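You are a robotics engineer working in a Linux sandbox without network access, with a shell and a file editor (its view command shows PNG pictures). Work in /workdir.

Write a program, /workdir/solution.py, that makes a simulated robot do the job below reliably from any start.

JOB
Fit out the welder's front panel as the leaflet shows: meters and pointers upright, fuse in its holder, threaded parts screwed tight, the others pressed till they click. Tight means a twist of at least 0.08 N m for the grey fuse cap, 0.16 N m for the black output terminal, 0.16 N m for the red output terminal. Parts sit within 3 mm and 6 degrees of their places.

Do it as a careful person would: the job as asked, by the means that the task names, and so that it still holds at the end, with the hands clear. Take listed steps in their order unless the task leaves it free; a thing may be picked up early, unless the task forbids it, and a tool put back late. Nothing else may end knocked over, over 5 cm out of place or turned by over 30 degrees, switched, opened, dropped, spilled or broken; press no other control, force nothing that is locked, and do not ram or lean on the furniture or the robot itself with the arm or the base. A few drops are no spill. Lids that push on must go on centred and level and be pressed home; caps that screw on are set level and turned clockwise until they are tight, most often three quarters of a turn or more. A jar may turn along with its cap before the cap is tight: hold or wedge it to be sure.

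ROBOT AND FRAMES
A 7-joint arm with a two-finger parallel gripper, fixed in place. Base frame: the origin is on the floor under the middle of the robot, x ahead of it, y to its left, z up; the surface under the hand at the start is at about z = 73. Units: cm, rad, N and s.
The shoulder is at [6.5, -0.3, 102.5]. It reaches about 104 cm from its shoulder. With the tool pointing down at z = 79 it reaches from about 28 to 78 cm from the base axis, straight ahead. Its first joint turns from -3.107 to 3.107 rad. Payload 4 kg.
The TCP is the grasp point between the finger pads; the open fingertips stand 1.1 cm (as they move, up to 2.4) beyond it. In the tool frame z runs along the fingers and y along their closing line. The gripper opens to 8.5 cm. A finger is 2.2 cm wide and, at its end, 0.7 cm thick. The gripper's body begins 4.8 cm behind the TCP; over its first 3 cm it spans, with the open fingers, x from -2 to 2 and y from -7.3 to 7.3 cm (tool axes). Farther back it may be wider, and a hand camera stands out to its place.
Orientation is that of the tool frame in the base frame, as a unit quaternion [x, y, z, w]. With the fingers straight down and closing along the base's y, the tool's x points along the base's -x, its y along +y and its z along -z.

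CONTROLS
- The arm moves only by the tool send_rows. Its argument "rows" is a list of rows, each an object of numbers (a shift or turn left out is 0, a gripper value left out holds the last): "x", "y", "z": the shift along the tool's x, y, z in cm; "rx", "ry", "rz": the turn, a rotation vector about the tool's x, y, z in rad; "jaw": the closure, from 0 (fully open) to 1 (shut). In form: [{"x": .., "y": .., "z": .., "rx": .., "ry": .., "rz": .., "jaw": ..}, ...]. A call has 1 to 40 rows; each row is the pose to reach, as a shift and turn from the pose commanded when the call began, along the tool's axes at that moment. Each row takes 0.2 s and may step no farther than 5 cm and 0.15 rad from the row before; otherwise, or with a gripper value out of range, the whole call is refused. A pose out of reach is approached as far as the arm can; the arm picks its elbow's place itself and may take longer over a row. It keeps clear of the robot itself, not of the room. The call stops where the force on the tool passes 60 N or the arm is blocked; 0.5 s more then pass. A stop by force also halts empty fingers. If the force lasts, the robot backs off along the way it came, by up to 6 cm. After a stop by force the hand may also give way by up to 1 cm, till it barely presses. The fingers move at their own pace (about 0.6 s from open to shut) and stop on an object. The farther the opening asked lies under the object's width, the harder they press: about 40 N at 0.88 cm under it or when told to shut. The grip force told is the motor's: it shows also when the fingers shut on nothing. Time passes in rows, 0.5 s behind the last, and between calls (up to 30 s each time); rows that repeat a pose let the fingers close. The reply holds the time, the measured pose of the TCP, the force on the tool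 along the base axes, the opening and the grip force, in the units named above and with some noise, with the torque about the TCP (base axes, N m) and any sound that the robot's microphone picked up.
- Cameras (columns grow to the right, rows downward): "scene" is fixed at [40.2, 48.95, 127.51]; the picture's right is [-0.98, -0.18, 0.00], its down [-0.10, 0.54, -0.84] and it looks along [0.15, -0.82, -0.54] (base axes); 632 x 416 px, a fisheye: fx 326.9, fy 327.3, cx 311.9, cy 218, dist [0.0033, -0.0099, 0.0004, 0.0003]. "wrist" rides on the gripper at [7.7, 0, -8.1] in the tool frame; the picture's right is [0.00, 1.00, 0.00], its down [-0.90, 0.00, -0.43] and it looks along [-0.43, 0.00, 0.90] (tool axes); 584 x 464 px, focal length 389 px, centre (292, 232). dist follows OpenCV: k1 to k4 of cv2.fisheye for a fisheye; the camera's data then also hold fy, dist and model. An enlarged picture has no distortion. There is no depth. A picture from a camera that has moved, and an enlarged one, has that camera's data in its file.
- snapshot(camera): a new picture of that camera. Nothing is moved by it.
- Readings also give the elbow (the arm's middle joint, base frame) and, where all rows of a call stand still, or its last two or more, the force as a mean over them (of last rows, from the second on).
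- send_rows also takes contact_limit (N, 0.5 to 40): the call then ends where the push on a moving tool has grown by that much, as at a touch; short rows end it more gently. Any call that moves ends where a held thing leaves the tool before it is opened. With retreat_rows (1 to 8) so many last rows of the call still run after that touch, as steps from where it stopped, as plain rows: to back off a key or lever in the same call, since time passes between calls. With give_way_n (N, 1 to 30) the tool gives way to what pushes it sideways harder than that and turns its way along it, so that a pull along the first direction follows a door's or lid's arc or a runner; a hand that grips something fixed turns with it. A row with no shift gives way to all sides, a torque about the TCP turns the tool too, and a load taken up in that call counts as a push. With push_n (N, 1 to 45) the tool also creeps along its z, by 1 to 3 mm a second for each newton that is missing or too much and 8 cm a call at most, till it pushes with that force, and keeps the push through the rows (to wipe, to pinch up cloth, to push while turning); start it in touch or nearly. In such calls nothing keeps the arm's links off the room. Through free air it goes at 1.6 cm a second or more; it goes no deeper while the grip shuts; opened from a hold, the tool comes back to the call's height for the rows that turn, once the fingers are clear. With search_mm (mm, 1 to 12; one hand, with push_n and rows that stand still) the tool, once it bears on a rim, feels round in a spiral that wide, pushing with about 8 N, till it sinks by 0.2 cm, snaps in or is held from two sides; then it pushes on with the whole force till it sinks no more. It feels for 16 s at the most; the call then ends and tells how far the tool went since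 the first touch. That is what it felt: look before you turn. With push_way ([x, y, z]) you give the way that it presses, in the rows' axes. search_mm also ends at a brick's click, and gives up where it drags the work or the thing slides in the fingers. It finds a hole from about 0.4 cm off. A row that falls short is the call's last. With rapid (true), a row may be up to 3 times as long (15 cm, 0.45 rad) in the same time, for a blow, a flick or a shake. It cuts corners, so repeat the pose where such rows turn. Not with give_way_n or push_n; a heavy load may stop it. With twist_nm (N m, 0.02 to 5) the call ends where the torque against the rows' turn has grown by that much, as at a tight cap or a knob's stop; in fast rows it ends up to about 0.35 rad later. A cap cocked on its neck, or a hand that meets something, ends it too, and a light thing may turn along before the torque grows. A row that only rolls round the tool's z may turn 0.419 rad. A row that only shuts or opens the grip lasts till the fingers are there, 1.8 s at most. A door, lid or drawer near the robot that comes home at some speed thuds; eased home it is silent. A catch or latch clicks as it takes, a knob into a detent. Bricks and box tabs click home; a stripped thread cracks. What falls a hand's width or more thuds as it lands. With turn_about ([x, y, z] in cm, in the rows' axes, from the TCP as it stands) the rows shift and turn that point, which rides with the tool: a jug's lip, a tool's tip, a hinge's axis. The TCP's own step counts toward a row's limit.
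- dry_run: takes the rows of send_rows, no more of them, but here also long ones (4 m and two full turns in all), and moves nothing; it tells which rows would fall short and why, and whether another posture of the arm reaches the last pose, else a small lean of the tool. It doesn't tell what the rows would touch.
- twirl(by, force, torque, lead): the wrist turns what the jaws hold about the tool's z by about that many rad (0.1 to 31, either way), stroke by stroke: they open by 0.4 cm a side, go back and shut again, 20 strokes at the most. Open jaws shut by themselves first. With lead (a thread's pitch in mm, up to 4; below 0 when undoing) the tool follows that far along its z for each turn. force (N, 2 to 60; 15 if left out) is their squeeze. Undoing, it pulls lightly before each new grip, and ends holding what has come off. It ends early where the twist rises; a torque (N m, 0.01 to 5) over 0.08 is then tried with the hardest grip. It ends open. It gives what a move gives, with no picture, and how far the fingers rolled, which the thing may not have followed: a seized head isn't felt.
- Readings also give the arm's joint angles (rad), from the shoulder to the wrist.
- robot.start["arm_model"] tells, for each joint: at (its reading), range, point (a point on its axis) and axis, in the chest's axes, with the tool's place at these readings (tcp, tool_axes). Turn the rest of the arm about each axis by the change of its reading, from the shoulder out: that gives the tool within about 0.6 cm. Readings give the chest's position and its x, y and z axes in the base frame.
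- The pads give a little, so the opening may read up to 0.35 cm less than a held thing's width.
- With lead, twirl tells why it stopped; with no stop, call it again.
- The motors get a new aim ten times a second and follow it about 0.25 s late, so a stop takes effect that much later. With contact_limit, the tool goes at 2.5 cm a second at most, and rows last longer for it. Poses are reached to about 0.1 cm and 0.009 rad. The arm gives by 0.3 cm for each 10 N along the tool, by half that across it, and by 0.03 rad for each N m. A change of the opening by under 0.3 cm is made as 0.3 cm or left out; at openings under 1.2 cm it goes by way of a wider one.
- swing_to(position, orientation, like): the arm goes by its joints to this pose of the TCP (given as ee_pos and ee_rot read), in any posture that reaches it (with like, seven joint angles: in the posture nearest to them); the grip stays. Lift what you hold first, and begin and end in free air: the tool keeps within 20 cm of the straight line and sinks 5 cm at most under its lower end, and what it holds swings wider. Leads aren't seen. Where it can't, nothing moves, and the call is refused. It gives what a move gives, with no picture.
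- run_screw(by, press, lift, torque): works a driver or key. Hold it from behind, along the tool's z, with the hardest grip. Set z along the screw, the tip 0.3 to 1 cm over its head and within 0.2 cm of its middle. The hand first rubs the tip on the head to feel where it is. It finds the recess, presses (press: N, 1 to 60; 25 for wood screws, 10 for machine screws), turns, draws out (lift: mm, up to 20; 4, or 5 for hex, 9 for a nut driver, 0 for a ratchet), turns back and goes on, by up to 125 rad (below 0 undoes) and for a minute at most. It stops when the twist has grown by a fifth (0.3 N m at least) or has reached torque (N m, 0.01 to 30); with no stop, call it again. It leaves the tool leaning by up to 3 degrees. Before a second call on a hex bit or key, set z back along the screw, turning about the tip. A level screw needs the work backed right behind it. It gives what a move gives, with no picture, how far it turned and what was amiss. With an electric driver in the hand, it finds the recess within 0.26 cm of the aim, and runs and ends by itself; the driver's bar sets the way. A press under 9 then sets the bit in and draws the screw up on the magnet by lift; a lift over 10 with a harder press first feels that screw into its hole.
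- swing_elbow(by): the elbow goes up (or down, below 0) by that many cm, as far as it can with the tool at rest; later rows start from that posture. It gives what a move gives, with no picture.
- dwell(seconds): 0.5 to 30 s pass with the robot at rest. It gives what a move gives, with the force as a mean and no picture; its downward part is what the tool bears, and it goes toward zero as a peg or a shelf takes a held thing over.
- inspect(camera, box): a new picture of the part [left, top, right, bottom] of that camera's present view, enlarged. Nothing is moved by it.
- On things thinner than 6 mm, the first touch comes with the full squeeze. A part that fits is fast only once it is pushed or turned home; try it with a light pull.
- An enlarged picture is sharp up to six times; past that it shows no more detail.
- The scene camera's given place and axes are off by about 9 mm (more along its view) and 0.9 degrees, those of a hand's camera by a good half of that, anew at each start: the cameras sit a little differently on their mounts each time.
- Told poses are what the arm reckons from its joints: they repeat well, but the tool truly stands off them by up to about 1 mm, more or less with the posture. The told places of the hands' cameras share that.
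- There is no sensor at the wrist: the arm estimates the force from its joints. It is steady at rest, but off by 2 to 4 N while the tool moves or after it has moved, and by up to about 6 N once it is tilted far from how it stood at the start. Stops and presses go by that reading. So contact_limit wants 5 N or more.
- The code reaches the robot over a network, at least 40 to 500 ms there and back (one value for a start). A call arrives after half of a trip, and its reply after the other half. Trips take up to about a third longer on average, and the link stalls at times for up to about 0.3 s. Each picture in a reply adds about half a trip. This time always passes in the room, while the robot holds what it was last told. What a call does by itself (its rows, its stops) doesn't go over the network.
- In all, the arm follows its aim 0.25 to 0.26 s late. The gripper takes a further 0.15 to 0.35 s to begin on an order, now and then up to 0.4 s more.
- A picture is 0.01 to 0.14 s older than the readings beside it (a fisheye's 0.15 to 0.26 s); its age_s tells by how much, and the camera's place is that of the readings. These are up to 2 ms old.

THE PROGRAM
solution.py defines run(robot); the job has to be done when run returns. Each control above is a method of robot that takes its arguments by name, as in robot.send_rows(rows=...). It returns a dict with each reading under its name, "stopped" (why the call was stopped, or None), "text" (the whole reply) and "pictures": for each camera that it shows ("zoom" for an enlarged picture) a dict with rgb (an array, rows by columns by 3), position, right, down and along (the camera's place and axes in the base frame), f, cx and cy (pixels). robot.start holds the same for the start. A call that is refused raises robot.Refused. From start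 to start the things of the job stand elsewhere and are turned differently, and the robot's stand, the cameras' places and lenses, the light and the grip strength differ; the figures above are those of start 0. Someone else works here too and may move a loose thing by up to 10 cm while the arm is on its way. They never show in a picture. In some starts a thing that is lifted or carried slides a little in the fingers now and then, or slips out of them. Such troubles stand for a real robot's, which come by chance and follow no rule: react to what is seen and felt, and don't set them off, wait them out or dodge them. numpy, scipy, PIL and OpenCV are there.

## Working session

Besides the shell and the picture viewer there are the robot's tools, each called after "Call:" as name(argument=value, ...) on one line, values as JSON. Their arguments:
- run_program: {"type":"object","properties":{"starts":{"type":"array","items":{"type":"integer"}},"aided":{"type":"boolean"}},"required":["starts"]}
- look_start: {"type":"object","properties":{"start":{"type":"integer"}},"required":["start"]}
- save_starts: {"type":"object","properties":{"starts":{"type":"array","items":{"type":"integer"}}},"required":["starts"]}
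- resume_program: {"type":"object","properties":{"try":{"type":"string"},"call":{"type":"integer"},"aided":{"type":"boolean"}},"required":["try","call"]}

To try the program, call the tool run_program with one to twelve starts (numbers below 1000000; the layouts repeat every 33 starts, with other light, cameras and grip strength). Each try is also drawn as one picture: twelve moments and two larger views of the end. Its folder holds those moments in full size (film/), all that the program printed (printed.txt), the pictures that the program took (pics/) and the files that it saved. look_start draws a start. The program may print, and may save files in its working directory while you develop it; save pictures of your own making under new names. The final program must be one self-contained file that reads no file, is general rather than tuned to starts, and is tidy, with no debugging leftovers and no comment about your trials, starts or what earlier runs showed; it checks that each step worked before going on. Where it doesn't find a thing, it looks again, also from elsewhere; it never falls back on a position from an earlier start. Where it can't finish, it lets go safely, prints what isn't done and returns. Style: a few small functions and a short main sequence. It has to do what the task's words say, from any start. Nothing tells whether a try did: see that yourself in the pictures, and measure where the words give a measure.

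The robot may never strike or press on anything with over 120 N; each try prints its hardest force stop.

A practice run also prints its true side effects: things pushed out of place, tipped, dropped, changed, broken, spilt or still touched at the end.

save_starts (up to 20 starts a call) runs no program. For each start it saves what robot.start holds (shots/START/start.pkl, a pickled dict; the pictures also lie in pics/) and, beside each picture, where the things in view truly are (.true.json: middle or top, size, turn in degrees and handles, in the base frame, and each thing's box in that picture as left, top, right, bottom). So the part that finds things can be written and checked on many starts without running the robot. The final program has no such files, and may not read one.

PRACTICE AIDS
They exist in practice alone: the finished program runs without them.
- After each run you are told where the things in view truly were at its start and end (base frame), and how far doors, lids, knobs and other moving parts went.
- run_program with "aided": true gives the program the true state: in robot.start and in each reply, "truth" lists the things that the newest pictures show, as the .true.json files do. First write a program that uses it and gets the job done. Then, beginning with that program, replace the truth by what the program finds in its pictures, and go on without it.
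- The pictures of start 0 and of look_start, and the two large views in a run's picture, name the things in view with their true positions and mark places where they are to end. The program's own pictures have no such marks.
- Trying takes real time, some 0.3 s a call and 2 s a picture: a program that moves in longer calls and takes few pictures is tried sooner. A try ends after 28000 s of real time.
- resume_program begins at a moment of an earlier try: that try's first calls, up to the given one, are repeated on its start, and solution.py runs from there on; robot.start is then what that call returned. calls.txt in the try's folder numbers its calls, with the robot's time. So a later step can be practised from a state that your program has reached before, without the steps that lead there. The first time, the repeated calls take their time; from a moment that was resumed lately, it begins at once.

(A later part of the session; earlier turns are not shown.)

```bash
cd /workdir && cat src/a_head.py src/b_arm.py src/c_view.py src/d_panel.py
```

```text
"""Fits out the welder's front panel in the order of its leaflet.

Lengths are in cm and angles in radians. A tool pose is (x, y, z, yaw, tilt): yaw is the
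heading of the tool's x (the camera's side), and a positive tilt leans the fingers that way.
A part's own frame has its foot at the origin, z along its axis and y along its pointer.
"""
from dataclasses import dataclass, field
from functools import lru_cache
from itertools import product

import cv2
import numpy as np
from scipy.fft import irfft2, next_fast_len, rfft2
from scipy.ndimage import gaussian_filter
from scipy.optimize import least_squares
from scipy.spatial.transform import Rotation

UP = np.array([0.0, 0.0, 1.0])
DEG = np.pi / 180


def wrap(angle, period=2 * np.pi):
    return (angle + period / 2) % period - period / 2


def unit(v):
    return v / np.maximum(np.linalg.norm(v, axis=-1, keepdims=True), 1e-9)


def heading(v):
    return np.arctan2(v[1], v[0])


def rotation(vector):
    return cv2.Rodrigues(np.asarray(vector, float))[0]


def frame(origin=(0, 0, 0), yaw=0.0, pitch=0.0, spin=0.0):
    """The 4x4 pose that is turned about z, then y, then z again."""
    pose = np.eye(4)
    pose[:3, :3] = rotation(yaw * UP) @ rotation([0, pitch, 0]) @ rotation(spin * UP)
    pose[:3, 3] = origin
    return pose


def nudged(pose, change):
    """The pose after a shift and a turn (six numbers) along its own axes."""
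    step = frame(change[:3])
    step[:3, :3] = rotation(change[3:6])
    return pose @ step


def apply(pose, points):
    return np.asarray(points, float) @ pose[:3, :3].T + pose[:3, 3]


inverse = np.linalg.inv


# ---------------------------------------------------------------- the arm

SHOULDER = np.array([6.0, 0.0, 102.5])
UPPER_ARM, FOREARM, HAND = 42.1, 31.4, 30.95
CAMERA = np.array([7.7, 0.0, -8.1])
CAMERA_LEAN = 25.5 * DEG
WIDEST = 8.5


def tool_frame(pose):
    return frame(pose[:3], pose[3], np.pi - pose[4], np.pi)


def bearing(point):
    return heading(np.asarray(point[:2]) - SHOULDER[:2])


def radius(point):
    return np.linalg.norm(np.asarray(point[:2]) - SHOULDER[:2])


def tip_length(gap):
    """How far the fingertips stand beyond the TCP at this opening."""
    return min(np.sqrt(5.71 ** 2 - (gap / 2 - 0.49) ** 2) - 3.25, 2.4)


def tool_pose(point, yaw, tilt=0.0):
    """A pose whose yaw lies within half a turn of the wrist's middle."""
    return np.r_[point[:3], bearing(point) + wrap(yaw - bearing(point)), tilt]


def between(start, end, step=4.0):
    """Poses from start to end, each within one row's step of the last."""
    change = end - start
    count = max(np.linalg.norm(change[:3]) / step, np.abs(change[3:]).sum() / 0.13, 1)
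    return np.linspace(start, end, int(np.ceil(count)) + 1)[1:]


class Arm:
    """Moves the tool, and keeps track of its commanded and its measured pose."""

    def __init__(self, robot):
        self.robot = robot
        self.camera_error = np.zeros(7)
        # What is held: the part, its pose in the tool, its width and the tilt at which it can be set down.
        self.part = self.hold = self.width = self.end_tilt = None
        self.note(robot.start)
        told = robot.start["pictures"]["wrist"]
        camera = frame(told["position"])
        camera[:3, :3] = Rotation.from_matrix(np.column_stack([told["right"], told["down"], told["along"]])).as_matrix()
        self.mount = inverse(self.tool) @ camera

    def note(self, reply, aimed=None):
        self.reply = reply
        self.gap = reply["finger_gap"]
        self.tool = frame(reply["ee_pos"])
        self.tool[:3, :3] = Rotation.from_quat(reply["ee_rot"]).as_matrix()
        self.aim = self.tool
        if aimed is not None and not reply["stopped"]:
            miss = inverse(aimed) @ self.tool
            if np.linalg.norm(miss[:3, 3]) < 0.5:
                self.aim = nudged(aimed, 0.25 * self.twist(miss))
        near = bearing(self.tool[:3, 3]) + reply["joint angles"][4] + reply["joint angles"][6]
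        yaw = near + wrap(heading(self.tool[:3, 1]) + np.pi / 2 - near)
        self.pose = np.r_[self.tool[:3, 3], yaw, np.arctan2(self.tool[2, 0], -self.tool[2, 2])]
        return reply

    @staticmethod
    def twist(pose):
        return np.r_[pose[:3, 3], Rotation.from_matrix(pose[:3, :3]).as_rotvec()]

    def follow(self, poses, gap=None, **options):
        """Runs through the poses; tells whether it got to the last."""
        for first in range(0, len(poses), 38):
            frames = [tool_frame(pose) for pose in poses[first:first + 38]]
            rows = [dict(zip(("x", "y", "z", "rx", "ry", "rz"), self.twist(inverse(self.aim) @ f).tolist()))
                    for f in frames]
            if gap is not None:
                rows[0]["jaw"] = 1 - min(gap / WIDEST, 1)
            if self.note(self.robot.send_rows(rows=rows, **options), frames[-1])["stopped"]:
                return False
        return np.linalg.norm(self.pose[:3] - poses[-1][:3]) < 0.6

    def move(self, *goals, step=4.0, **options):
        starts = (self.pose,) + goals[:-1]
        return self.follow(np.vstack([between(a, b, step) for a, b in zip(starts, goals)]), **options)

    def set_gap(self, gap):
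        self.note(self.robot.send_rows(rows=[{"jaw": 1 - min(gap / WIDEST, 1)}]), self.aim)

    def swing(self, pose):
        """Goes to the pose by the joints, into the posture with the elbow up."""
        like = [bearing(pose), 0.5, 0.0, 1.4, 0.0, 1.1, pose[3] - bearing(pose)]
        turn = Rotation.from_matrix(tool_frame(pose)[:3, :3]).as_quat()
        self.note(self.robot.swing_to(position=pose[:3].tolist(), orientation=turn.tolist(),
                                      like=[float(q) for q in like]))

    def raise_elbow(self):
        if abs(self.reply["joint angles"][2]) > 0.4:
            self.note(self.robot.swing_elbow(by=30), self.aim)

    def press(self, force, search):
        """Feels for the hole and pushes straight down; tells whether a catch was heard."""
        way = (-self.tool[2, :3]).tolist()
        return "snap" in self.note(self.robot.send_rows(rows=[{}] * 2, push_n=force, search_mm=search, push_way=way))["text"]

    def look(self):
        picture = self.robot.snapshot(camera="wrist")["pictures"]["wrist"]
        return View({**picture, "tool": self.tool, "mount": self.mount, "gap": self.gap}, self.camera_error)


def viewpoint(target, distance, yaw, tilt=CAMERA_LEAN):
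    """The tool pose from which the camera has the target in the middle of its picture."""
    along = np.array([-np.sin(CAMERA_LEAN), 0, np.cos(CAMERA_LEAN)])
    turn = tool_frame([0, 0, 0, yaw, tilt])[:3, :3]
    return tool_pose(target - turn @ (CAMERA + distance * along), yaw, tilt)


# ---------------------------------------------------------------- pictures

class View:
    """A picture of the wrist camera, placed by the tool's pose and the camera's corrected mount."""

    def __init__(self, picture, error):
        self.picture, self.rgb, self.tool = picture, picture["rgb"], picture["tool"]
        self.pose = nudged(self.tool @ picture["mount"], error)
        self.eye = self.pose[:3, 3]
        self.focus = picture["f"] * (1 + error[6])
        self.centre = np.array([picture["cx"], picture["cy"]]) - 0.5

    def project(self, points):
        seen = (points - self.eye) @ self.pose[:3, :3]
        return seen[..., :2] / np.maximum(seen[..., 2:], 0.1) * self.focus + self.centre

    def depth(self, points):
        return (points - self.eye) @ self.pose[:3, 2]

    def rays(self, pixels):
        flat = (np.asarray(pixels, float) - self.centre) / self.focus
        return np.concatenate([flat, np.ones_like(flat[..., :1])], -1) @ self.pose[:3, :3].T

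    def on_level(self, pixels, z):
        rays = self.rays(pixels)
        return self.eye + rays * (z - self.eye[2]) / np.minimum(rays[..., 2:], -1e-3)

    def cover(self, image, corners, value):
        """Paints a convex solid into the image, as far as it lies before the camera."""
        depth = self.depth(corners) - 1
        front = depth > 0
        share = depth[front, None] / (depth[front, None] - depth[~front])
        cuts = corners[front, None] + share[..., None] * (corners[~front] - corners[front, None])
        return fill(image, self.project(np.vstack([corners[front], cuts.reshape(-1, 3)])), value) if front.any() else image

    def blank(self, value=0):
        return np.full(self.rgb.shape[:2], value, np.uint8)

    def inside(self, pixels, margin=0):
        return ((pixels >= margin) & (pixels <= np.array(self.rgb.shape[1::-1]) - 1 - margin)).all(-1)


def fill(image, pixels, value, line=cv2.LINE_8):
    return cv2.fillConvexPoly(image, cv2.convexHull(np.rint(pixels * 16).astype(np.int32)), value, line, 4)


def sample(image, pixels, border=cv2.BORDER_CONSTANT):
    """The image's values at a two-dimensional array of pixel places."""
    return cv2.remap(image, pixels.astype(np.float32), None, cv2.INTER_LINEAR, borderMode=border)


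def grid(half_x, half_y, step):
    x, y = np.meshgrid(np.arange(-round(half_x / step), round(half_x / step) + 1) * step,
                       np.arange(-round(half_y / step), round(half_y / step) + 1) * step)
    return np.dstack([x, y, 0 * x])


# ---------------------------------------------------------------- the panel

BENCH_Z, PANEL_RISE = 73.0, 4.0
# The white print on the panel: middle of the ink (x to the right, y up) and half its size.
WORDS = [(0.02, 12.66, 5.05, 0.4), (-4.57, 2.665, 1.15, 0.25), (-0.06, 2.675, 0.75, 0.25),
         (4.5, 2.66, 1.15, 0.25), (-6.8, -2.985, 1.95, 0.25), (-0.04, -3.665, 1.55, 0.25),
         (6.76, -2.96, 1.95, 0.25), (-6.43, -8.045, 1.1, 0.25), (0.0, -8.325, 0.9, 0.25),
         (6.32, -8.125, 1.35, 0.25), (-1.925, -10.71, 0.45, 0.2), (1.875, -11.0, 0.5, 0.5)]
TICKS = [(x + r * np.sin(a), -1.2 + r * np.cos(a), 0.15, 0.15)
         for x, r in ((-6.8, 1.672), (0.0, 2.365), (6.8, 1.672)) for a in np.arange(-120, 121, 30) * DEG]
MARKS = np.array(WORDS + TICKS)


def spot_panel(view, z, yaws):
    """The panel's rough pose in a picture, from the pattern of its print."""
    cells = grid(9, 13.5, 0.25)
    pattern = sum((np.abs(cells[..., :2] - m[:2]) <= m[2:]).all(-1) * (1.0 if m[2] > 0.2 else 0.5) for m in MARKS)
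    pattern = cv2.GaussianBlur(pattern.astype(np.float32), (0, 0), 0.8)
    ink = cv2.morphologyEx(view.rgb.min(2), cv2.MORPH_TOPHAT, np.ones((9, 9), np.uint8))
    ink = cv2.GaussianBlur(np.sqrt(ink, dtype=np.float32), (0, 0), 1.0)
    middle, area = view.on_level(view.centre, z), grid(42, 42, 0.25)
    best = (0.0, None)
    for yaw in yaws:
        points = apply(frame(middle, yaw), area)
        seen = sample(ink, view.project(points))
        seen[::2, ::2] += 0.5
        _, score, _, (x, y) = cv2.minMaxLoc(cv2.matchTemplate(seen, pattern, cv2.TM_CCOEFF_NORMED))
        if score > best[0]:
            best = (score, frame(points[y + pattern.shape[0] // 2, x + pattern.shape[1] // 2], yaw))
    return best[1]


def read_marks(view, panel):
    """The marks that show clearly near where they are expected: their panel points and pixels."""
    grey, points, pixels = view.rgb.mean(2, dtype=np.float32), [], []
    for x, y, half_x, half_y in MARKS:
        cells = grid(half_x + 0.28, half_y + 0.28, 0.03) + [x, y, 0]
        places = view.project(apply(panel, cells))
        patch = sample(grey, places)
        rim = np.r_[patch[0], patch[-1], patch[:, 0], patch[:, -1]]
        patch, rim = patch - np.median(rim), rim - np.median(rim)
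        if view.inside(places).all() and patch.max() > max(20, 3 * np.percentile(np.abs(rim), 97)):
            ink = np.clip(patch - 0.2 * patch.max(), 0, None)
            points.append([x, y, 0])
            pixels.append(view.project(apply(panel, np.tensordot(ink, cells, 2) / ink.sum())))
    return np.reshape(points, (-1, 3)), np.reshape(pixels, (-1, 2))


def match_panel(view, panel):
    """The panel's pose fitted to its marks in one picture, with those marks; None if too few agree."""
    for _ in range(3):
        points, pixels = read_marks(view, panel)
        if len(points) < 10:
            return None
        fit, good = cv2.estimateAffinePartial2D(points[:, :2].copy(), view.on_level(pixels, panel[2, 3])[:, :2].copy(),
                                                ransacReprojThreshold=0.15)
        panel, good = frame([*fit[:, 2], panel[2, 3]], heading(fit[:, 0])), good.ravel() > 0
    return (panel, points[good], pixels[good]) if good.sum() >= max(10, 0.7 * len(good)) else None


def find_panel(view, yaws):
    rough = spot_panel(view, BENCH_Z + PANEL_RISE, yaws)
    return None if rough is None else match_panel(view, rough)


def calibrate(sightings):
    """The camera's mounting error and the panel's pose that explain all sightings together."""
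    first = sightings[0][1]

    def misses(x):
        panel = nudged(first, np.r_[x[7:10], 0, 0, x[10]])
        seen = [(View(view.picture, x[:7]).project(apply(panel, points)) - pixels).ravel()
                for view, _, points, pixels in sightings]
        return np.concatenate(seen + [x[:7] / [1, 1, 1, 0.02, 0.02, 0.02, 0.001], x[9:10] / 0.05])

    x = least_squares(misses, np.zeros(11), loss="soft_l1", f_scale=0.5, x_scale="jac").x
    return x[:7], nudged(first, np.r_[x[7:10], 0, 0, x[10]])
```

```bash
cd /workdir && cat src/e_parts.py src/f_plan.py
```

```text
# ---------------------------------------------------------------- the parts

def drum(colour, r, low, high=None, bevel=0.1):
    """A round piece about the z axis with a bevelled top; without a height it is a disc."""
    turns = np.arange(24) * 15 * DEG
    ring = np.column_stack([np.cos(turns), np.sin(turns), 0 * turns])
    levels = [(r, low)] if high is None else [(r, low), (r, high - bevel), (r - bevel, high)]
    return colour, np.vstack([ring * width + z * UP for width, z in levels])


def block(colour, xs, ys, zs):
    return colour, np.array([(x, y, z) for z in zs for x in xs for y in ys], float)


def slab(colour, width, depth, *zs):
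    return block(colour, (-width / 2, width / 2), (-depth / 2, depth / 2), zs)


@dataclass(eq=False)
class Kind:
    name: str
    pieces: list            # convex pieces from the foot up, each a colour and its corners
    hold: float             # height over the foot at which the pads take it
    entry: float = 0.0      # height of the foot over the panel as it meets its place
    seat: float = 0.0       # and when it is home
    period: float = 0.0     # the turn after which it fits again; 0 where any turn will do
    square: bool = False
    lies: float = 0.0       # the pitch at which it is often found lying
    push: float = 36.0
    tight: float = 0.0      # the twist that a threaded part needs, in N m

    def __post_init__(self):
        self.corners = np.vstack([corners for _, corners in self.pieces])
        self.middle = self.corners[:, 2].max() / 2 * UP
        self.size = np.linalg.norm(self.corners - self.middle, axis=1).max()


def terminal(colour):
    pieces = [drum("brass", 1.15, 0, 1.6, 0), drum(colour, 1.92, 1.6, 3.2, 0.05), drum(colour, 1.87, 3.2), drum("brass", 0.88, 3.2)]
    return Kind(f"{colour} output terminal", pieces, 2.5, seat=-1.6, push=8, tight=0.16)


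def light(colour):
    pieces = [drum("black", 0.8, 0.04, 1.22, 0), drum("metal", 1.1, 1.22, 1.55, 0), drum(colour, 1.0, 1.55, 2.8, 0.32),
              drum(colour, 0.68, 2.8)]
    return Kind(f"{colour} pilot light", pieces, 2.15, seat=-1.2, lies=96 * DEG)


def knob(colour, r):
    pieces = [drum("black", r, 0, 1.4, 0), drum(colour, r - 0.04, 1.4, 1.95, 0.12), drum(colour, r - 0.16, 1.95),
              block("white", (-0.135, 0.135), (0.13 * r, 0.89 * r), [1.97])]
    return Kind(f"{colour} knob", pieces, 1.15, entry=1.5, seat=0.2, period=2 * np.pi)


def dial(width, height):
    bar = (-height / 2, -0.34 * height)
    return [slab("white", width, height, 3.0), block("black", (-width / 2, width / 2), bar, [3.0])]


FUSE = Kind("fuse", [drum("metal", 0.5, 0, 0.85, 0), drum("ivory", 0.48, 0.85, 2.95, 0), drum("metal", 0.5, 2.95, 3.8),
                     drum("silver", 0.42, 3.8)], 3.35, entry=0.8, seat=-1.6, lies=90 * DEG, push=8)
CAP = Kind("grey fuse cap", [drum("black", 0.9, 0), drum("grey", 1.25, 0, 2.6), drum("grey", 1.15, 2.6)],
           1.65, entry=2.2, push=8, tight=0.08)
AMMETER = Kind("square ammeter", [slab("black", 4.6, 3.8, 0, 1.8), slab("black", 5.55, 4.75, 1.8, 2.9)] + dial(4.8, 4.0),
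               2.7, seat=-1.8, period=2 * np.pi, square=True)
VOLTMETER = Kind("round voltmeter", [drum("black", 2.1, 0, 1.8, 0), drum("silver", 2.6, 1.8, 3.0), drum("silver", 2.5, 3.0)]
                 + dial(3.6, 3.0), 2.7, seat=-1.8, period=2 * np.pi)
RECEPTACLE = Kind("remote receptacle", [drum("metal", 1.0, 0, 1.3, 0), drum("metal", 1.4, 1.3, 2.6),
                                        drum("silver", 1.3, 2.6), drum("pins", 0.95, 2.6)], 2.25, seat=-1.3)
KEY = slab("red", 2.5, 1.8, 2.4, 2.75)[1] + np.outer([0, 0, 0, 0, 1, 1, -1, -1], 0.25 * UP)
ROCKER = Kind("mains rocker", [slab("black", 2.6, 1.9, 0, 1.6), slab("black", 3.2, 2.5, 1.6, 2.4), ("red", KEY)],
              2.45, seat=-1.6, period=2 * np.pi, square=True)
SMALL_KNOB = knob("blue", 1.2)
STAND = Kind("fuse stand", [slab("brown", 3.9, 3.9, 0, 0.4), drum("brown", 1.1, 0.4, 1.6, 0), drum("black", 0.6, 1.6)],
             1.0, square=True)
# The leaflet's steps in their order: what goes where on the panel.
STEPS = [(FUSE, 0, -6.4), (CAP, 0, -6.4), (terminal("black"), -5, -11.1), (terminal("red"), 5, -11.1),
         (AMMETER, -4.6, 9.2), (VOLTMETER, 4.6, 9.2),
         (light("green"), -4.6, 4.4), (light("yellow"), 0, 4.4), (light("red"), 4.6, 4.4),
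         (RECEPTACLE, 6.4, -6.2), (ROCKER, -6.4, -6.2),
         (SMALL_KNOB, -6.8, -1.2), (knob("orange", 1.9), 0, -1.2), (SMALL_KNOB, 6.8, -1.2)]
# The panel with its shafts and fuse holder, and the fixture that it is clamped in.
FIXTURE = ([slab("", 24.2, 30.2, -4, -3.2)[1], slab("", 22.5, 28, -4, 0)[1], drum("", 0.85, 0, 0.8)[1] + [0, -6.4, 0]]
           + [drum("", 0.6, 0, 1.5)[1] + [x, -1.2, 0] for x in (-6.8, 0, 6.8)]
           + [slab("", 1.8, 2, 0, 1)[1] + [x, y, 0] for x in (-10.4, 10.4) for y in (-12.2, 4.9)])
HOLES = [kind.pieces[0][1] * [1.1, 1.1, 0] + [x, y, 0] for kind, x, y in STEPS if kind.entry == 0]
# The leaflet's easel, from the foot of its face to its back, and the same in upright slices.
EASEL = np.array([(x, y, z) for x in (-21, 21) for y, z in ((0, 0), (13.4, 26.5), (19.3, 0))])
EASEL_SLICES = [block("", (-21, 21), (y, 19.3), (0, min(2 * y + 2, 26.5)))[1] for y in range(14)]


@dataclass(eq=False)
class Part:
    kind: Kind
    place: tuple = None
    pose: np.ndarray = None
    last: np.ndarray = None             # where it was when it went out of sight
    quality: float = 0.0                # how well it matched the picture that it was last seen in
    failed: list = field(default_factory=list)
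    in_place: bool = False              # in its hole or on its shaft, but perhaps not yet home
    fitted: bool = False

    @property
    def centre(self):
        return apply(self.pose, self.kind.middle)

    @property
    def lost(self):
        return self.pose is None and self.last is not None


def lean(pose):
    """The angle between a part's axis and the vertical."""
    return np.arccos(np.clip(pose[2, 2], -1, 1))


def end_for_end(kind, pose):
    return pose @ frame(2 * kind.middle, 0, np.pi)


def resting(kind, pose, level):
    """The pose, raised or lowered till the part stands on that level."""
    return frame((level - apply(pose, kind.corners)[:, 2].min()) * UP) @ pose


def stances(kind, tumbled):
    """The (pitch, spin) pairs in which a part is commonly found, and the others in which it can rest after a tumble."""
    found = [(0.0, 0.0)] + [(kind.lies, 0.0)] * (kind.lies > 0)
    if tumbled and kind is not STAND:
        found.append((np.pi, 0.0))
        for spin in np.arange(4 if kind.square else 1) * 90 * DEG:
            outline = cv2.convexHull(apply(frame(spin=spin), kind.corners)[:, ::2].astype(np.float32))[:, 0]
            pitches = [np.arctan2(z, x) for x, z in np.roll(outline, -1, 0) - outline if z > 0.65]
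            found += [(pitch, spin) for pitch in pitches if abs(pitch - kind.lies) > 0.1]
    return found


# ---------------------------------------------------------------- room for the hand

CELL = 0.2
MAP_CORNER, MAP_SHAPE = np.array([-20.0, -110.0]), (1100, 700)
MARGINS = (0.2, 0.4, 0.8, 1.6)
CROWDING = (np.inf, 4.0, 0.8, 0.25, 0.0)     # the cost of keeping none, one, ... all of the margins
CARRY_RISE = 7.2                             # a carried foot over the bench: clear of a full panel
PAD_DEPTH = 0.65
TILT_RANGE = (-40 * DEG, 63 * DEG)


def cells(points):
    return np.clip(np.rint((points[..., :2] - MAP_CORNER) / CELL).astype(np.int32), 0, np.array(MAP_SHAPE[::-1]) - 1)


def disc(r):
    return cv2.getStructuringElement(cv2.MORPH_ELLIPSE, (2 * round(r) + 1,) * 2)


def hand_boxes(gap):
    """The hand as boxes in the tool frame, the fingers first."""
    tip, y = tip_length(gap), gap / 2
    finger = [((-1.1, 1.1), (y, y + 0.7), (tip - 1.2, tip)), ((-1.1, 1.1), (y, y + 1.1), (tip - 3.7, tip - 1.2)),
              ((-1.5, 1.5), (y, y + 2.2), (tip - 5, tip - 3.7)), ((-2, 2), (y, y + 3.1), (-7.8, tip - 5))]
    body = [((-2, 2), (-5, 5), (-7.8, -4.8)), ((-6, 4), (-5.5, 5.5), (-14, -7.8)),
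            ((6.3, 10.2), (-1.8, 1.8), (-11.5, -7.4)), ((4, 8.5), (-4.6, 4.6), (-17, -14)),
            ((-4.6, 4.6), (-4.6, 4.6), (-35, -14))]
    return finger + [(xs, (-ys[1], -ys[0]), zs) for xs, ys, zs in finger] + body


@lru_cache(maxsize=None)
def hand_points(gap):
    points = []
    for box in hand_boxes(gap):
        spacing = 0.55 if box[2][1] > -1 else 1.0 if box[2][1] > -5 else 2.5
        axes = [np.linspace(a, b, int(np.ceil((b - a) / spacing)) + 1) for a, b in box]
        inner = np.stack(np.meshgrid(*axes), -1).reshape(-1, 3)
        points.append(inner[np.isclose(inner[:, :, None], np.array(box)).any((1, 2))])
    return np.vstack(points)


def hand_at(pose, gap):
    return apply(tool_frame(pose), hand_points(round(gap, 1)))


class Relief:
    """A map of how high things stand, widened by each of the margins."""

    def __init__(self, solids):
        heights = np.full(MAP_SHAPE, BENCH_Z, np.float32)
        for corners in sorted(solids, key=lambda c: c[:, 2].max()):
            cv2.fillConvexPoly(heights, cv2.convexHull(cells(corners)), corners[:, 2].max() + 0.1)
        self.layers = np.stack([cv2.dilate(heights, disc(margin / CELL)) for margin in MARGINS])

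    def crowding(self, points):
        x, y = cells(points).T
        return CROWDING[(self.layers[:, y, x] < points[:, 2]).all(1).sum()]


def in_reach(pose):
    """Whether the arm gets there with its elbow up and its wrist bent the natural way."""
    along = tool_frame(pose)[:3, 2]
    wrist = pose[:3] - HAND * along - SHOULDER
    span = np.linalg.norm(wrist)
    if not 27 < span < 72.7 or radius(pose) < 24 or abs(pose[3] - bearing(pose)) > 160 * DEG:
        return False
    rise = np.arcsin(wrist[2] / span) - np.arccos((FOREARM ** 2 + span ** 2 - UPPER_ARM ** 2) / (2 * FOREARM * span))
    ahead, beside, above = along @ frame((0, 0, 0), heading(wrist), -rise)[:3, :3]
    return ahead > np.cos(1.95) and 0.55 * abs(beside) - above > 0.08


def strain(pose):
    """A small cost for postures far from the arm's natural one."""
    turn = abs(pose[3] - bearing(pose))
    return 0.08 * turn + 0.6 * abs(pose[4]) * (1 + turn * (pose[4] > 0.7) * 2)


def backed_off(pose, distance):
    return np.r_[pose[:3] - distance * tool_frame(pose)[:3, 2], pose[3:]]


def hover(pose):
    """The pose from which the hand comes in to this one, and to which it draws back."""
    return next(filter(in_reach, (backed_off(pose, 8), backed_off(pose, 6.5))), backed_off(pose, 5))


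def raised(pose, height):
    return pose + np.r_[height * UP, 0, 0]


def stance_cost(relief, pose, gaps):
    """The cost of going to the pose along the fingers and working the jaws between these gaps."""
    if not (in_reach(pose) and in_reach(backed_off(pose, 5))):
        return np.inf
    points = [hand_at(pose, gap) for gap in gaps] + [hand_at(backed_off(pose, d), max(gaps)) for d in (2, 5)]
    return relief.crowding(np.vstack(points)) + strain(pose)


def holding(hold, target):
    """The tool pose that brings a part, held so, to the target pose."""
    tool = target @ inverse(hold)
    return tool_pose(tool[:3, 3], heading(tool[:3, 1]) + np.pi / 2, np.arctan2(tool[2, 0], -tool[2, 2]))


def cheapest(options, further_cost):
    """Of (cost, option) pairs, the option whose cost and further cost are least, with that sum."""
    best = (np.inf, None)
    for cost, option in sorted(options, key=lambda pair: pair[0]):
        if cost >= best[0]:
            break
        best = min(best, (cost + further_cost(option), option), key=lambda pair: pair[0])
    return best


# ---------------------------------------------------------------- grips and ways

@dataclass
class Grip:
    pose: np.ndarray
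    taken: np.ndarray           # the pose of the part
    width: float
    gap: float
    end_tilt: float = None      # the tilt at which the part is set down again; None if it goes to its place


def grip_pose(part, yaw, tilt, shift):
    """Where the tool takes the part from that side, and how wide the part is there."""
    across = np.array([-np.sin(yaw), np.cos(yaw), 0])
    spread = apply(part.pose, part.kind.corners) @ across
    point = apply(part.pose, part.kind.hold * UP)
    point += across * ((spread.max() + spread.min()) / 2 - point @ across) + shift * np.cross(across, UP)
    depth = PAD_DEPTH if tilt == 0 and lean(part.pose) < 0.3 else 1.0
    pose = backed_off(tool_pose(point, yaw, tilt), tip_length(np.ptp(spread)) - depth)
    lowest = point[2] - depth * np.cos(tilt) - 1.1 * abs(np.sin(tilt))
    floor = apply(part.pose, part.kind.corners)[:, 2].min()
    return raised(pose, max(floor + 0.17 - lowest, 0)), np.ptp(spread)


def grip_options(part, now):
    """Every grip on the part, with what it costs in care and in further handling."""
    kind, axis = part.kind, part.pose[:3, 2]
    on_end = abs(axis[2]) > 0.9
    standing = on_end and axis[2] > 0
    first = heading(part.pose[:3, 0] if on_end else axis)
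    for turn in np.arange(24) * 15 * DEG:
        yaw = first + turn
        askew = abs(wrap(turn, np.pi / 2)) if kind.square or not on_end else 0.0
        pitch = np.arctan2(axis[:2] @ [np.cos(yaw), np.sin(yaw)], axis[2])
        in_line = askew < 0.01 and (on_end or abs(np.sin(turn)) < 0.01)
        for tilt, shift in product(np.array([0, -18, -30, -36, 20, 35, 48, 60]) * DEG, (0, -0.5, 0.5)):
            pose, width = grip_pose(part, yaw, tilt, shift)
            left = 1 if standing else 3 if on_end else 2
            ends = [(3 * left, tilt)]
            if standing and in_line and tilt == 0:
                ends.append((0, None))
            if in_line and not standing:
                swings = (np.pi / 2, -np.pi / 2) if on_end else (pitch,)
                ends += [(3 * left - 3 + 0.6 * abs(tilt + s), tilt + s) for s in swings if TILT_RANGE[0] < tilt + s < TILT_RANGE[1]]
            cost = 4 * askew + 1.5 * abs(shift) + 0.1 * abs(pose[3] - now[3])
            for (handling, end_tilt), (risk, spare) in product(ends, ((0, 1.6), (1, 0.7))):
                if width + spare <= WIDEST:
                    yield cost + handling + risk, Grip(pose, part.pose, width, width + spare, end_tilt)


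def fitting_targets(part, panel):
    """The poses in which the part would be home."""
    turns = np.arange(0, 2 * np.pi - 0.01, part.kind.period or 15 * DEG)
    return [panel @ frame((*part.place, part.kind.seat), turn) for turn in turns]


def choose_fitting(relief, panel, part, hold, width, now):
    """The cost and the target pose for fitting the part, held so, with the most room for the hand."""
    options = [(0.1 * abs(holding(hold, t)[3] - now[3]), t) for t in fitting_targets(part, panel)]
    return cheapest(options, lambda target: stance_cost(relief, holding(hold, target), (width, width + 0.8)))


def choose_grip(relief, panel, part, now):
    """The best grip on the part that is unlike those that failed."""
    def further_cost(grip):
        cost = stance_cost(relief, grip.pose, (grip.width, grip.gap))
        cost += sum(4 for pose in part.failed if np.linalg.norm((pose - grip.pose) * [1, 1, 1, 3, 3]) < 1.2)
        if grip.end_tilt is None and cost < np.inf and part.kind.period:
            hold = inverse(tool_frame(grip.pose)) @ grip.taken
            cost += choose_fitting(relief, panel, part, hold, grip.width, grip.pose)[0]
        return cost

    options = list(grip_options(part, now))
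    if part.kind is FUSE and lean(part.pose) > 1:
        options += grip_options(Part(FUSE, pose=end_for_end(FUSE, part.pose)), now)
    return cheapest(options, further_cost)[1]


def choose_rest(relief, spots, kind, hold, width, tilt, now):
    """The tool pose at which the part, held so, is best set down on one of the free spots."""
    options = []
    for spot, turn in product(spots, np.arange(-120, 121, 30) * DEG):
        held = tool_frame([0, 0, 0, bearing(spot) + turn, tilt]) @ hold
        target = resting(kind, frame(spot - apply(held, kind.middle)) @ held, BENCH_Z)
        pose, outward = holding(hold, target), target[:2, 2] @ unit(spot[:2] - SHOULDER[:2])
        cost = 0.04 * np.linalg.norm(spot[:2] - now[:2]) + 0.03 * abs(radius(spot) - 52) + outward + 1
        options.append((cost, pose))
    return cheapest(options, lambda pose: stance_cost(relief, pose, (width, min(width + 1.6, WIDEST))))[1]


def choose_way(relief, start, goal, points):
    """Waypoints on which the arm can take these points (in the tool frame) clear of everything."""
    def further_cost(way):
        poses = np.vstack([between(a, b, 2.5) for a, b in zip([start] + way, way)])[:-1]
        if len(poses) == 0:
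            return 0
        if min(map(radius, poses)) < 22:
            return np.inf
        return (relief.crowding(np.vstack([apply(tool_frame(pose), points) for pose in poses]))
                + sum(not in_reach(pose) for pose in poses))

    def over(pose, z, r=None, tilted=True):
        return np.r_[SHOULDER[:2] + (r or radius(pose)) * unit(pose[:2] - SHOULDER[:2]), z, pose[3], pose[4] * tilted]

    ways = [[goal]]
    for z in max(start[2], goal[2]) + np.array([0, 5, 12, 24]):
        ways.append([over(start, z), over(goal, z), goal])
        for r, tilted in product((60, 50, 42), (True, False)):
            first, last = (over(pose, z, np.clip(radius(pose), 42, r), tilted) for pose in (start, goal))
            ways.append([first, over((first + last) / 2, z, r), last, goal])
            ways.append([over(start, z), *ways[-1][:3], over(goal, z), goal])
    lengths = [np.linalg.norm(np.diff([start] + way, axis=0) * [1, 1, 1, 0, 20], axis=1).sum() for way in ways]
    return cheapest([(0.02 * length + 0.01 * len(way), way) for length, way in zip(lengths, ways)], further_cost)[1]
```

```bash
cd /workdir && cat src/g_see.py src/h_bench.py
```

```text
# ---------------------------------------------------------------- seeing the parts

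# Each colour when the panel shows a grey of 70, and how widely its brightness varies.
COLOURS = {"bench": (40, 130, 75, 0.45), "panel": (60, 60, 61, 0.7), "black": (26, 27, 26, 1.0),
           "grey": (78, 80, 80, 0.9), "silver": (180, 180, 176, 0.7), "metal": (120, 125, 118, 1.6),
           "white": (240, 238, 234, 0.4), "ivory": (205, 205, 185, 0.8), "brass": (130, 100, 30, 1.3),
           "pins": (75, 70, 55, 1.1), "brown": (125, 80, 54, 0.7), "red": (185, 42, 36, 0.7),
           "orange": (205, 98, 55, 0.5), "yellow": (220, 185, 30, 0.6), "green": (25, 120, 55, 0.6),
           "blue": (55, 95, 185, 0.6)}
CLUTTER = {"panel": 0.4, "grey": 0.15, "silver": 0.1, "white": 0.1, "brown": 0.1, "metal": 0.1, "bench": 0.05}
# What lies behind a pixel.
HIDDEN, ON_BENCH, ON_PANEL, ELSEWHERE = range(4)
EDGE_WEIGHT = 1.2


def histogram(colours):
    return gaussian_filter(np.histogramdd(np.minimum(colours, 255), 32, [(0, 256)] * 3)[0], 0.6) / len(colours) + 2e-6


def colour_odds(gain, bench_pixels):
    """For each colour, the log odds that a pixel shows it rather than the ground, by ground and pixel value."""
    rng, count, density = np.random.default_rng(0), 150000, {}
    for name, (*base, spread) in COLOURS.items():
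        light = (np.array(base) / 255) ** 2.2 * rng.lognormal(0, spread, (count, 1))
        light += rng.lognormal(-4.2, 1.6, (count, 1)) * (1 + 1.5 * (name == "bench"))
        light *= np.array([0.3, 1.0, 0.45]) ** rng.exponential(0.35 * spread, (count, 1))
        density[name] = histogram(255 * light ** (1 / 2.2) * rng.lognormal(0, 0.05, (count, 3)) / gain)
    shaded = bench_pixels * rng.uniform(0.6, 1.15, (len(bench_pixels), 1))
    density["bench"] = (density["bench"] + histogram(shaded)) / 2
    for name in ("metal", "green"):
        density[name] = (density[name] + density["bench"]) / 2
    clutter = sum(share * density[name] for name, share in CLUTTER.items())
    return {name: np.clip(np.log(own / [own, density["bench"], clutter, clutter]), -2, 2).astype(np.float32)
            for name, own in density.items()}


def green(rgb):
    r, g, b = np.moveaxis(rgb.astype(np.float32), -1, 0)
    return (g > 1.2 * r + 5) & (g > 1.1 * b + 5)


def edges(image):
    """Two channels that tell the direction of the edges, strongest on their crests."""
    image = cv2.GaussianBlur(image, (0, 0), 0.7)
    dx, dy = cv2.Sobel(image, -1, 1, 0, scale=1 / 8), cv2.Sobel(image, -1, 0, 1, scale=1 / 8)
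    xx, yy, xy = (np.einsum("ijk,ijk->ij", a, b) for a, b in ((dx, dx), (dy, dy), (dx, dy)))
    return np.dstack([xx - yy, 2 * xy]) / (cv2.dilate(xx + yy, np.ones((3, 3))) + 0.05)[..., None]


def drawing_order(view, kind, pose):
    """The kind's pieces by number, each before those that may hide it."""
    eye = pose[:3, 2] @ (view.eye - pose[:3, 3])
    return np.argsort([-max(c[0, 2] - eye, eye - c[-1, 2]) for _, c in kind.pieces], kind="stable")


class Match:
    """The piece of a picture round a point, in which poses of one kind of part are rated."""

    def __init__(self, view, ground, odds, kind, centre, reach, finest=24):
        self.view, self.kind, self.reach = view, kind, reach
        depth = view.depth(centre)
        self.scale = min(view.focus / depth, finest)
        self.zoom = self.scale * depth / view.focus
        self.side = next_fast_len(int(2 * self.scale * (kind.size + reach) * np.linalg.norm(centre - view.eye) / depth) + 6)
        self.corner = view.project(centre) - self.side / 2 / self.zoom
        pixels = self.corner + np.indices((self.side,) * 2).T / self.zoom
        rgb, ground = sample(view.rgb, pixels, cv2.BORDER_REPLICATE), sample(ground, np.rint(pixels))
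        self.open = (ground != HIDDEN).astype(np.float32)
        colours = [odds[colour][(ground, *np.moveaxis(rgb >> 3, 2, 0))] / self.scale ** 2 for colour, _ in kind.pieces]
        lines = edges(np.sqrt(rgb, dtype=np.float32)) * self.open[..., None] * EDGE_WEIGHT / self.scale
        self.evidence = np.dstack(colours + [-np.max(colours, 0).clip(0), lines])

    def draw(self, pose):
        """Which share of each pixel each piece covers, the margin round them and their edges."""
        shares = np.zeros((self.side, self.side, len(self.kind.pieces)), np.float32)
        free = np.ones_like(self.open)
        for n in drawing_order(self.view, self.kind, pose)[::-1]:
            pixels = (self.view.project(apply(pose, self.kind.pieces[n][1])) - self.corner) * self.zoom
            pixels -= 0.6 * unit(pixels - pixels.mean(0))
            shares[..., n] = share = free * fill(np.zeros(free.shape, np.uint8), pixels, 255, cv2.LINE_AA) / 255
            free -= share
        return np.dstack([shares, free - cv2.erode(free, disc(0.35 * self.scale)), edges(10 * shares)])

    def score(self, pose):
        return np.vdot(self.evidence, self.draw(pose))

    def rating(self, pose):
        """The share of the part that is in sight, and how well its edges and colours agree there (1 at best)."""
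        drawn = self.draw(pose)
        area, outline, gains = drawn[..., :-3].sum(2), (drawn[..., -2:] ** 2).sum(2), (self.evidence * drawn).sum((0, 1))
        colours = gains[:-2].sum() * self.scale ** 2 / (2 * np.vdot(self.open, area) + 1)
        lines = gains[-2:].sum() * self.scale / (EDGE_WEIGHT * np.vdot(self.open, outline) + 1)
        return np.vdot(self.open, area) / (area.sum() + 1), 0.75 * lines + 0.25 * colours

    def slid(self, poses):
        """Each pose with its score, after sliding it on its level to where it fits best."""
        spectrum, steps = rfft2(self.evidence, axes=(0, 1)), int(self.reach * self.scale)
        for pose in poses:
            scores = irfft2((spectrum * rfft2(self.draw(pose), axes=(0, 1)).conj()).sum(2), self.open.shape)
            _, score, _, best = cv2.minMaxLoc(np.roll(scores, (steps, steps), (0, 1))[:2 * steps + 1, :2 * steps + 1])
            centre = apply(pose, self.kind.middle)
            pixel = self.view.project(centre) + (np.array(best) - steps) / self.zoom
            yield score, frame(self.view.on_level(pixel, centre[2]) - centre) @ pose


def climb(score, steps, halvings=3):
    """The change, a number for each step, at which the score stops growing."""
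    change, best, steps = np.zeros(len(steps)), score(np.zeros(len(steps))), np.diag(steps)[np.nonzero(steps)]
    for _ in range(halvings + 1):
        for _ in range(8):
            before = best
            for step in np.vstack([steps, -steps]):
                value = score(change + step)
                if value > best:
                    best, change = value, change + step
            if best == before:
                break
        steps = steps / 2
    return change


def resting_poses(kind, centre, level, tumbled):
    """The ways in which a part may rest with its middle at this point."""
    for pitch, spin in stances(kind, tumbled):
        for yaw in np.arange(12 if kind.square or 0 < pitch < np.pi else 1) * 30 * DEG:
            pose = frame((0, 0, 0), yaw, pitch, spin)
            yield resting(kind, frame(centre - apply(pose, kind.middle)) @ pose, level)


def best_spin(match, pose):
    """The pose, turned about its axis to where the pointer or dial fits best."""
    spins = np.arange(0, 2 * np.pi, np.pi if match.kind.square else 10 * DEG)
    return max((pose @ frame(spin=spin) for spin in spins), key=match.score)


def settle(match, pose):
    """The resting pose, shifted and turned till it fits the picture best."""
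    kind, centre = match.kind, apply(pose, match.kind.middle)

    def moved(change):
        return frame(centre + np.r_[change[:2], 0], change[2]) @ frame(-centre) @ pose

    turns = kind.square or abs(pose[2, 2]) < 0.99
    pose = moved(climb(lambda change: match.score(moved(change)), [0.12, 0.12, 8 * DEG * turns], 2))
    if kind.period and pose[2, 2] > 0.99:
        pose, centre = best_spin(match, pose), apply(pose, kind.middle)
        pose = moved(climb(lambda change: match.score(moved(change)), [0.06, 0.06, 3 * DEG], 2))
    return pose


def locate(view, ground, odds, guesses, reach):
    """Of the guesses (poses for each kind), the kind and the pose that best explain the picture, and how well."""
    def favoured(kind, pose):
        return 1.0 if min(lean(pose), abs(lean(pose) - kind.lies)) < 0.05 else 0.92

    rough, fine = [], []
    for kind, poses in guesses.items():
        match = Match(view, ground, odds, kind, apply(poses[0], kind.middle), reach + 0.4 * kind.size, finest=8)
        scored = [(score * favoured(kind, pose), kind, pose) for score, pose in match.slid(poses)]
        rough += sorted(scored, key=lambda r: -r[0])[:3]
    rough.sort(key=lambda r: -r[0])
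    for _, kind, pose in rough[:1] + [r for r in rough[1:5] if r[0] > 0.8 * rough[0][0]]:
        match = Match(view, ground, odds, kind, apply(pose, kind.middle), 0.7, finest=20)
        pose = settle(match, pose)
        fine.append((match.score(pose) * favoured(kind, pose), kind, pose, match))
    _, kind, pose, match = max(fine, key=lambda f: f[0])
    shown, quality = match.rating(pose)
    return kind, pose, quality * min(shown / 0.6, 1)


def cover_hand(view, image):
    for box in hand_boxes(view.picture["gap"])[:8]:
        view.cover(image, apply(view.tool, block("", *box)[1]), HIDDEN)
    return image


def see_held(view, odds, kind, hold):
    """How a held part sits in the tool now: it may have slid, swung or turned since it was taken."""
    before, across = view.tool @ hold, view.tool[:3, 1]
    pinch = apply(before, kind.hold * UP)
    match = Match(view, cover_hand(view, view.blank(ELSEWHERE)), odds, kind, apply(before, kind.middle), 1.5)

    def moved(sunk, aside, sideways, swung, spin):
        step = frame(pinch - sunk * UP + aside * np.cross(across, UP) + sideways * across)
        return nudged(step, np.r_[0, 0, 0, swung * across]) @ frame(-pinch) @ before @ frame(spin=spin)

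    def score(change):
        return match.score(moved(*change)) - np.abs(change) @ [1, 10, 3, 45, 0] - (change[1] / 0.15) ** 2

    first = max(([sunk, 0, 0, swung, 0] for sunk in np.arange(-1.0, 1.6, 0.1) for swung in (0, -0.25, 0.25)),
                key=lambda change: score(np.array(change)))
    if kind.period:
        before = before @ inverse(moved(*first)) @ best_spin(match, moved(*first))
    change = first + climb(lambda c: score(first + c), [0.08, 0.06, 0.06, 0.08, 0.08 * (kind.period > 0)])
    return inverse(view.tool) @ moved(*change * [1, 1, 0, 1, 1])


def find_easel(views, panel):
    """The pose in which the leaflet's easel covers the most paper and the least of the bench."""
    votes = []
    for view in views:
        rgb = view.rgb.astype(np.float32)
        paper = (rgb[..., 0] > 0.93 * rgb[..., 1]) & (rgb[..., 2] > 0.6 * rgb[..., 0]) & (rgb[..., 0] > 125)
        vote = paper - 2.0 * green(rgb) - 0.3
        votes.append(vote * cover_hand(view, view.cover(view.blank(1), apply(panel, FIXTURE[1]), 0)))

    def placed(change):
        return panel @ frame([change[0], change[1] + 20, -PANEL_RISE], change[2])

    def score(change):
        corners = apply(placed(change), EASEL)
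        return sum(vote[::3, ::3][view.cover(view.blank(), corners, 1)[::3, ::3] > 0].sum() for view, vote in zip(views, votes))

    return placed(climb(score, [4, 3, 8 * DEG], 5))


def seeds(view, ground):
    """Pixels round which the ground is not plain, the plainest last."""
    smooth = np.sqrt(cv2.medianBlur(view.rgb, 5), dtype=np.float32)
    steps = cv2.morphologyEx(smooth, cv2.MORPH_GRADIENT, np.ones((3, 3))).max(2)
    scale = view.focus / np.linalg.norm(view.on_level(view.centre, BENCH_Z) - view.eye)
    busy = cv2.GaussianBlur(np.clip(steps - 0.8, 0, 2) * cv2.erode(ground, disc(0.5 * scale)), (0, 0), 0.9 * scale) * scale
    rows, columns = np.nonzero((busy == cv2.dilate(busy, np.ones((int(2 * scale),) * 2))) & (busy > 0.5))
    return np.column_stack([columns, rows])[np.argsort(-busy[rows, columns])]


# ---------------------------------------------------------------- what is known of the bench

SURE, PLAUSIBLE, FAINT = 0.5, 0.42, 0.3     # qualities of a match


def panel_colour(views, panel):
    points = apply(panel, grid(9, 13, 0.5))
    return np.median(np.vstack([sample(view.rgb, view.project(points))[view.inside(view.project(points))]
                                for view in views]), axis=0)


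class Bench:
    """The panel, the leaflet, the parts and the free surface, as last seen."""

    def __init__(self, panel, views):
        self.panel = panel
        self.gain = 70 / panel_colour(views, panel)
        self.odds = colour_odds(self.gain, np.vstack([view.rgb[green(view.rgb)][::7] for view in views]))
        self.easel = find_easel(views, panel)
        self.parts = [Part(kind, place) for kind, *place in STEPS]
        self.things = self.parts + [Part(STAND)]
        self.bare = np.zeros(MAP_SHAPE, np.uint8)
        for view in views:
            self.note_bare(view)
        for view in views:
            self.update(view)

    def solids(self, but=None):
        things = [thing for thing in self.things if thing is not but and thing.pose is not None]
        return [apply(thing.pose, c) for thing in things for _, c in thing.kind.pieces]

    def relief(self, but=None):
        fixed = [apply(self.panel, c) for c in FIXTURE] + [apply(self.easel, c) for c in EASEL_SLICES]
        return Relief(fixed + self.solids(but))

    def spots(self, but):
        """Places on the bench with plenty of bare surface round them."""
        bare = cv2.morphologyEx(self.bare, cv2.MORPH_CLOSE, disc(3 / CELL))
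        bare[self.relief(but).layers[0] > BENCH_Z] = 0
        room = cv2.distanceTransform(bare, cv2.DIST_L2, 5) * CELL
        points = apply(frame(self.panel[:3, 3] - PANEL_RISE * UP), grid(50, 60, 2.5).reshape(-1, 3))
        points = points[[38 < radius(point) < 64 for point in points]]
        room = room[tuple(cells(points).T[::-1])]
        return points[room >= min(6.5, room.max() - 0.5)]

    def note_bare(self, view):
        """Adds the bare surface that shows in the picture to the map, and draws the bench's outline anew."""
        points = np.dstack([np.indices(MAP_SHAPE[::-1]).T * CELL + MAP_CORNER, np.full(MAP_SHAPE, BENCH_Z)])
        near = np.linalg.norm(points - view.eye, axis=2) < 2 * (view.eye[2] - BENCH_Z)
        bare = cover_hand(view, green(view.rgb).astype(np.uint8))
        for corners in self.solids():
            view.cover(bare, corners, 0)
        self.bare |= cv2.morphologyEx(sample(bare, view.project(points)) & near, cv2.MORPH_OPEN, disc(1 / CELL))
        outlines = cv2.findContours(self.bare, cv2.RETR_EXTERNAL, cv2.CHAIN_APPROX_SIMPLE)[0]
        self.outline = points[tuple(cv2.convexHull(max(outlines, key=cv2.contourArea))[:, 0].T[::-1])]

    def ground(self, view, level, but=None):
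        """What lies behind each pixel, for a part on that level; the hand and the known things hide it."""
        image = view.cover(view.blank(ELSEWHERE), self.outline, ON_BENCH)
        for corners in (apply(self.easel, EASEL * 1.03), apply(self.panel, FIXTURE[0]), apply(self.panel, FIXTURE[1])):
            view.cover(image, corners, ELSEWHERE)
        view.cover(image, apply(self.panel, slab("", 22.5, 28, 0)[1]), ON_PANEL if level > BENCH_Z + 1 else HIDDEN)
        for corners in self.solids(but):
            view.cover(image, corners, HIDDEN)
        return cover_hand(view, image)

    def follow(self, view, thing):
        """Brings a thing's pose up to date if it should show in the picture; forgets it if it is not there."""
        kind, centre, level = thing.kind, thing.centre, apply(thing.pose, thing.kind.corners)[:, 2].min()
        if thing.in_place or not (view.inside(view.project(centre), 5) and 5 < view.depth(centre) < 60):
            return
        level = BENCH_Z if level < BENCH_Z + 2 else self.panel[2, 3]
        ground = self.ground(view, level, thing)
        if Match(view, ground, self.odds, kind, centre, 0.5, finest=8).rating(thing.pose)[0] < 0.7:
            return
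        for tumbled in (False, True):
            poses = [resting(kind, thing.pose, level), *resting_poses(kind, centre, level, tumbled)]
            _, pose, thing.quality = locate(view, ground, self.odds, {kind: poses}, 0.4)
            if thing.quality > SURE:
                break
        if kind is FUSE and pose[:3, 2] @ thing.pose[:3, 2] < -0.5:
            pose = end_for_end(kind, pose)
        thing.pose, thing.last = pose if thing.quality > FAINT else None, centre

    def discover(self, view, level, things):
        """Looks for these things where the picture shows something on that level that is not accounted for."""
        ground, surface = self.ground(view, level), ON_BENCH if level == BENCH_Z else ON_PANEL
        for corners in FIXTURE[2:] + HOLES:
            view.cover(ground, apply(self.panel, corners), HIDDEN)
        for pixel in seeds(view, np.uint8(ground == surface))[:24]:
            centre = view.on_level(pixel, level + 1.5)
            if ground[pixel[1], pixel[0]] != surface or view.depth(centre) > 70:
                continue
            guesses = {thing.kind: list(resting_poses(thing.kind, centre, level, thing.lost))
                       for thing in sorted(things, key=lambda t: t.lost)}
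            kind, pose, quality = locate(view, ground, self.odds, guesses, 0.6)
            thing = min((t for t in things if t.kind is kind),
                        key=lambda t: 0 if t.pose is None else np.linalg.norm(t.pose[:3, 3] - pose[:3, 3]))
            if quality > (PLAUSIBLE if thing.pose is None else min(thing.quality + 0.05, SURE + 0.1)):
                thing.pose, thing.quality = pose, quality
                for _, corners in kind.pieces:
                    view.cover(ground, apply(pose, corners), HIDDEN)

    def update(self, view):
        self.note_bare(view)
        for thing in self.things:
            if thing.pose is not None:
                self.follow(view, thing)
        self.discover(view, BENCH_Z, [thing for thing in self.things if not thing.in_place])

    def shows_in_place(self, view, part, target):
        """Whether the picture has the part at its place."""
        kind = part.kind
        if kind is FUSE:
            bore = apply(self.panel, grid(0.3, 0.3, 0.1) + [*part.place, kind.entry])
            return view.inside(view.project(bore)).all() and (sample(view.rgb, view.project(bore)) * self.gain).mean() > 45
        head = Kind("", [(colour, np.maximum(c, [-9, -9, -kind.seat])) for colour, c in kind.pieces if c[-1, 2] > -kind.seat],
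                    kind.hold, period=kind.period, square=kind.square)
        match = Match(view, cover_hand(view, view.blank(ON_PANEL)), self.odds, head, apply(target, kind.middle), 1.0)
        pose = max((frame(rise * UP) @ target for rise in np.arange(-0.2, 1.1, 0.1)), key=match.score)
        shown, quality = match.rating(settle(match, pose))
        return shown > 0.7 and quality > FAINT
```

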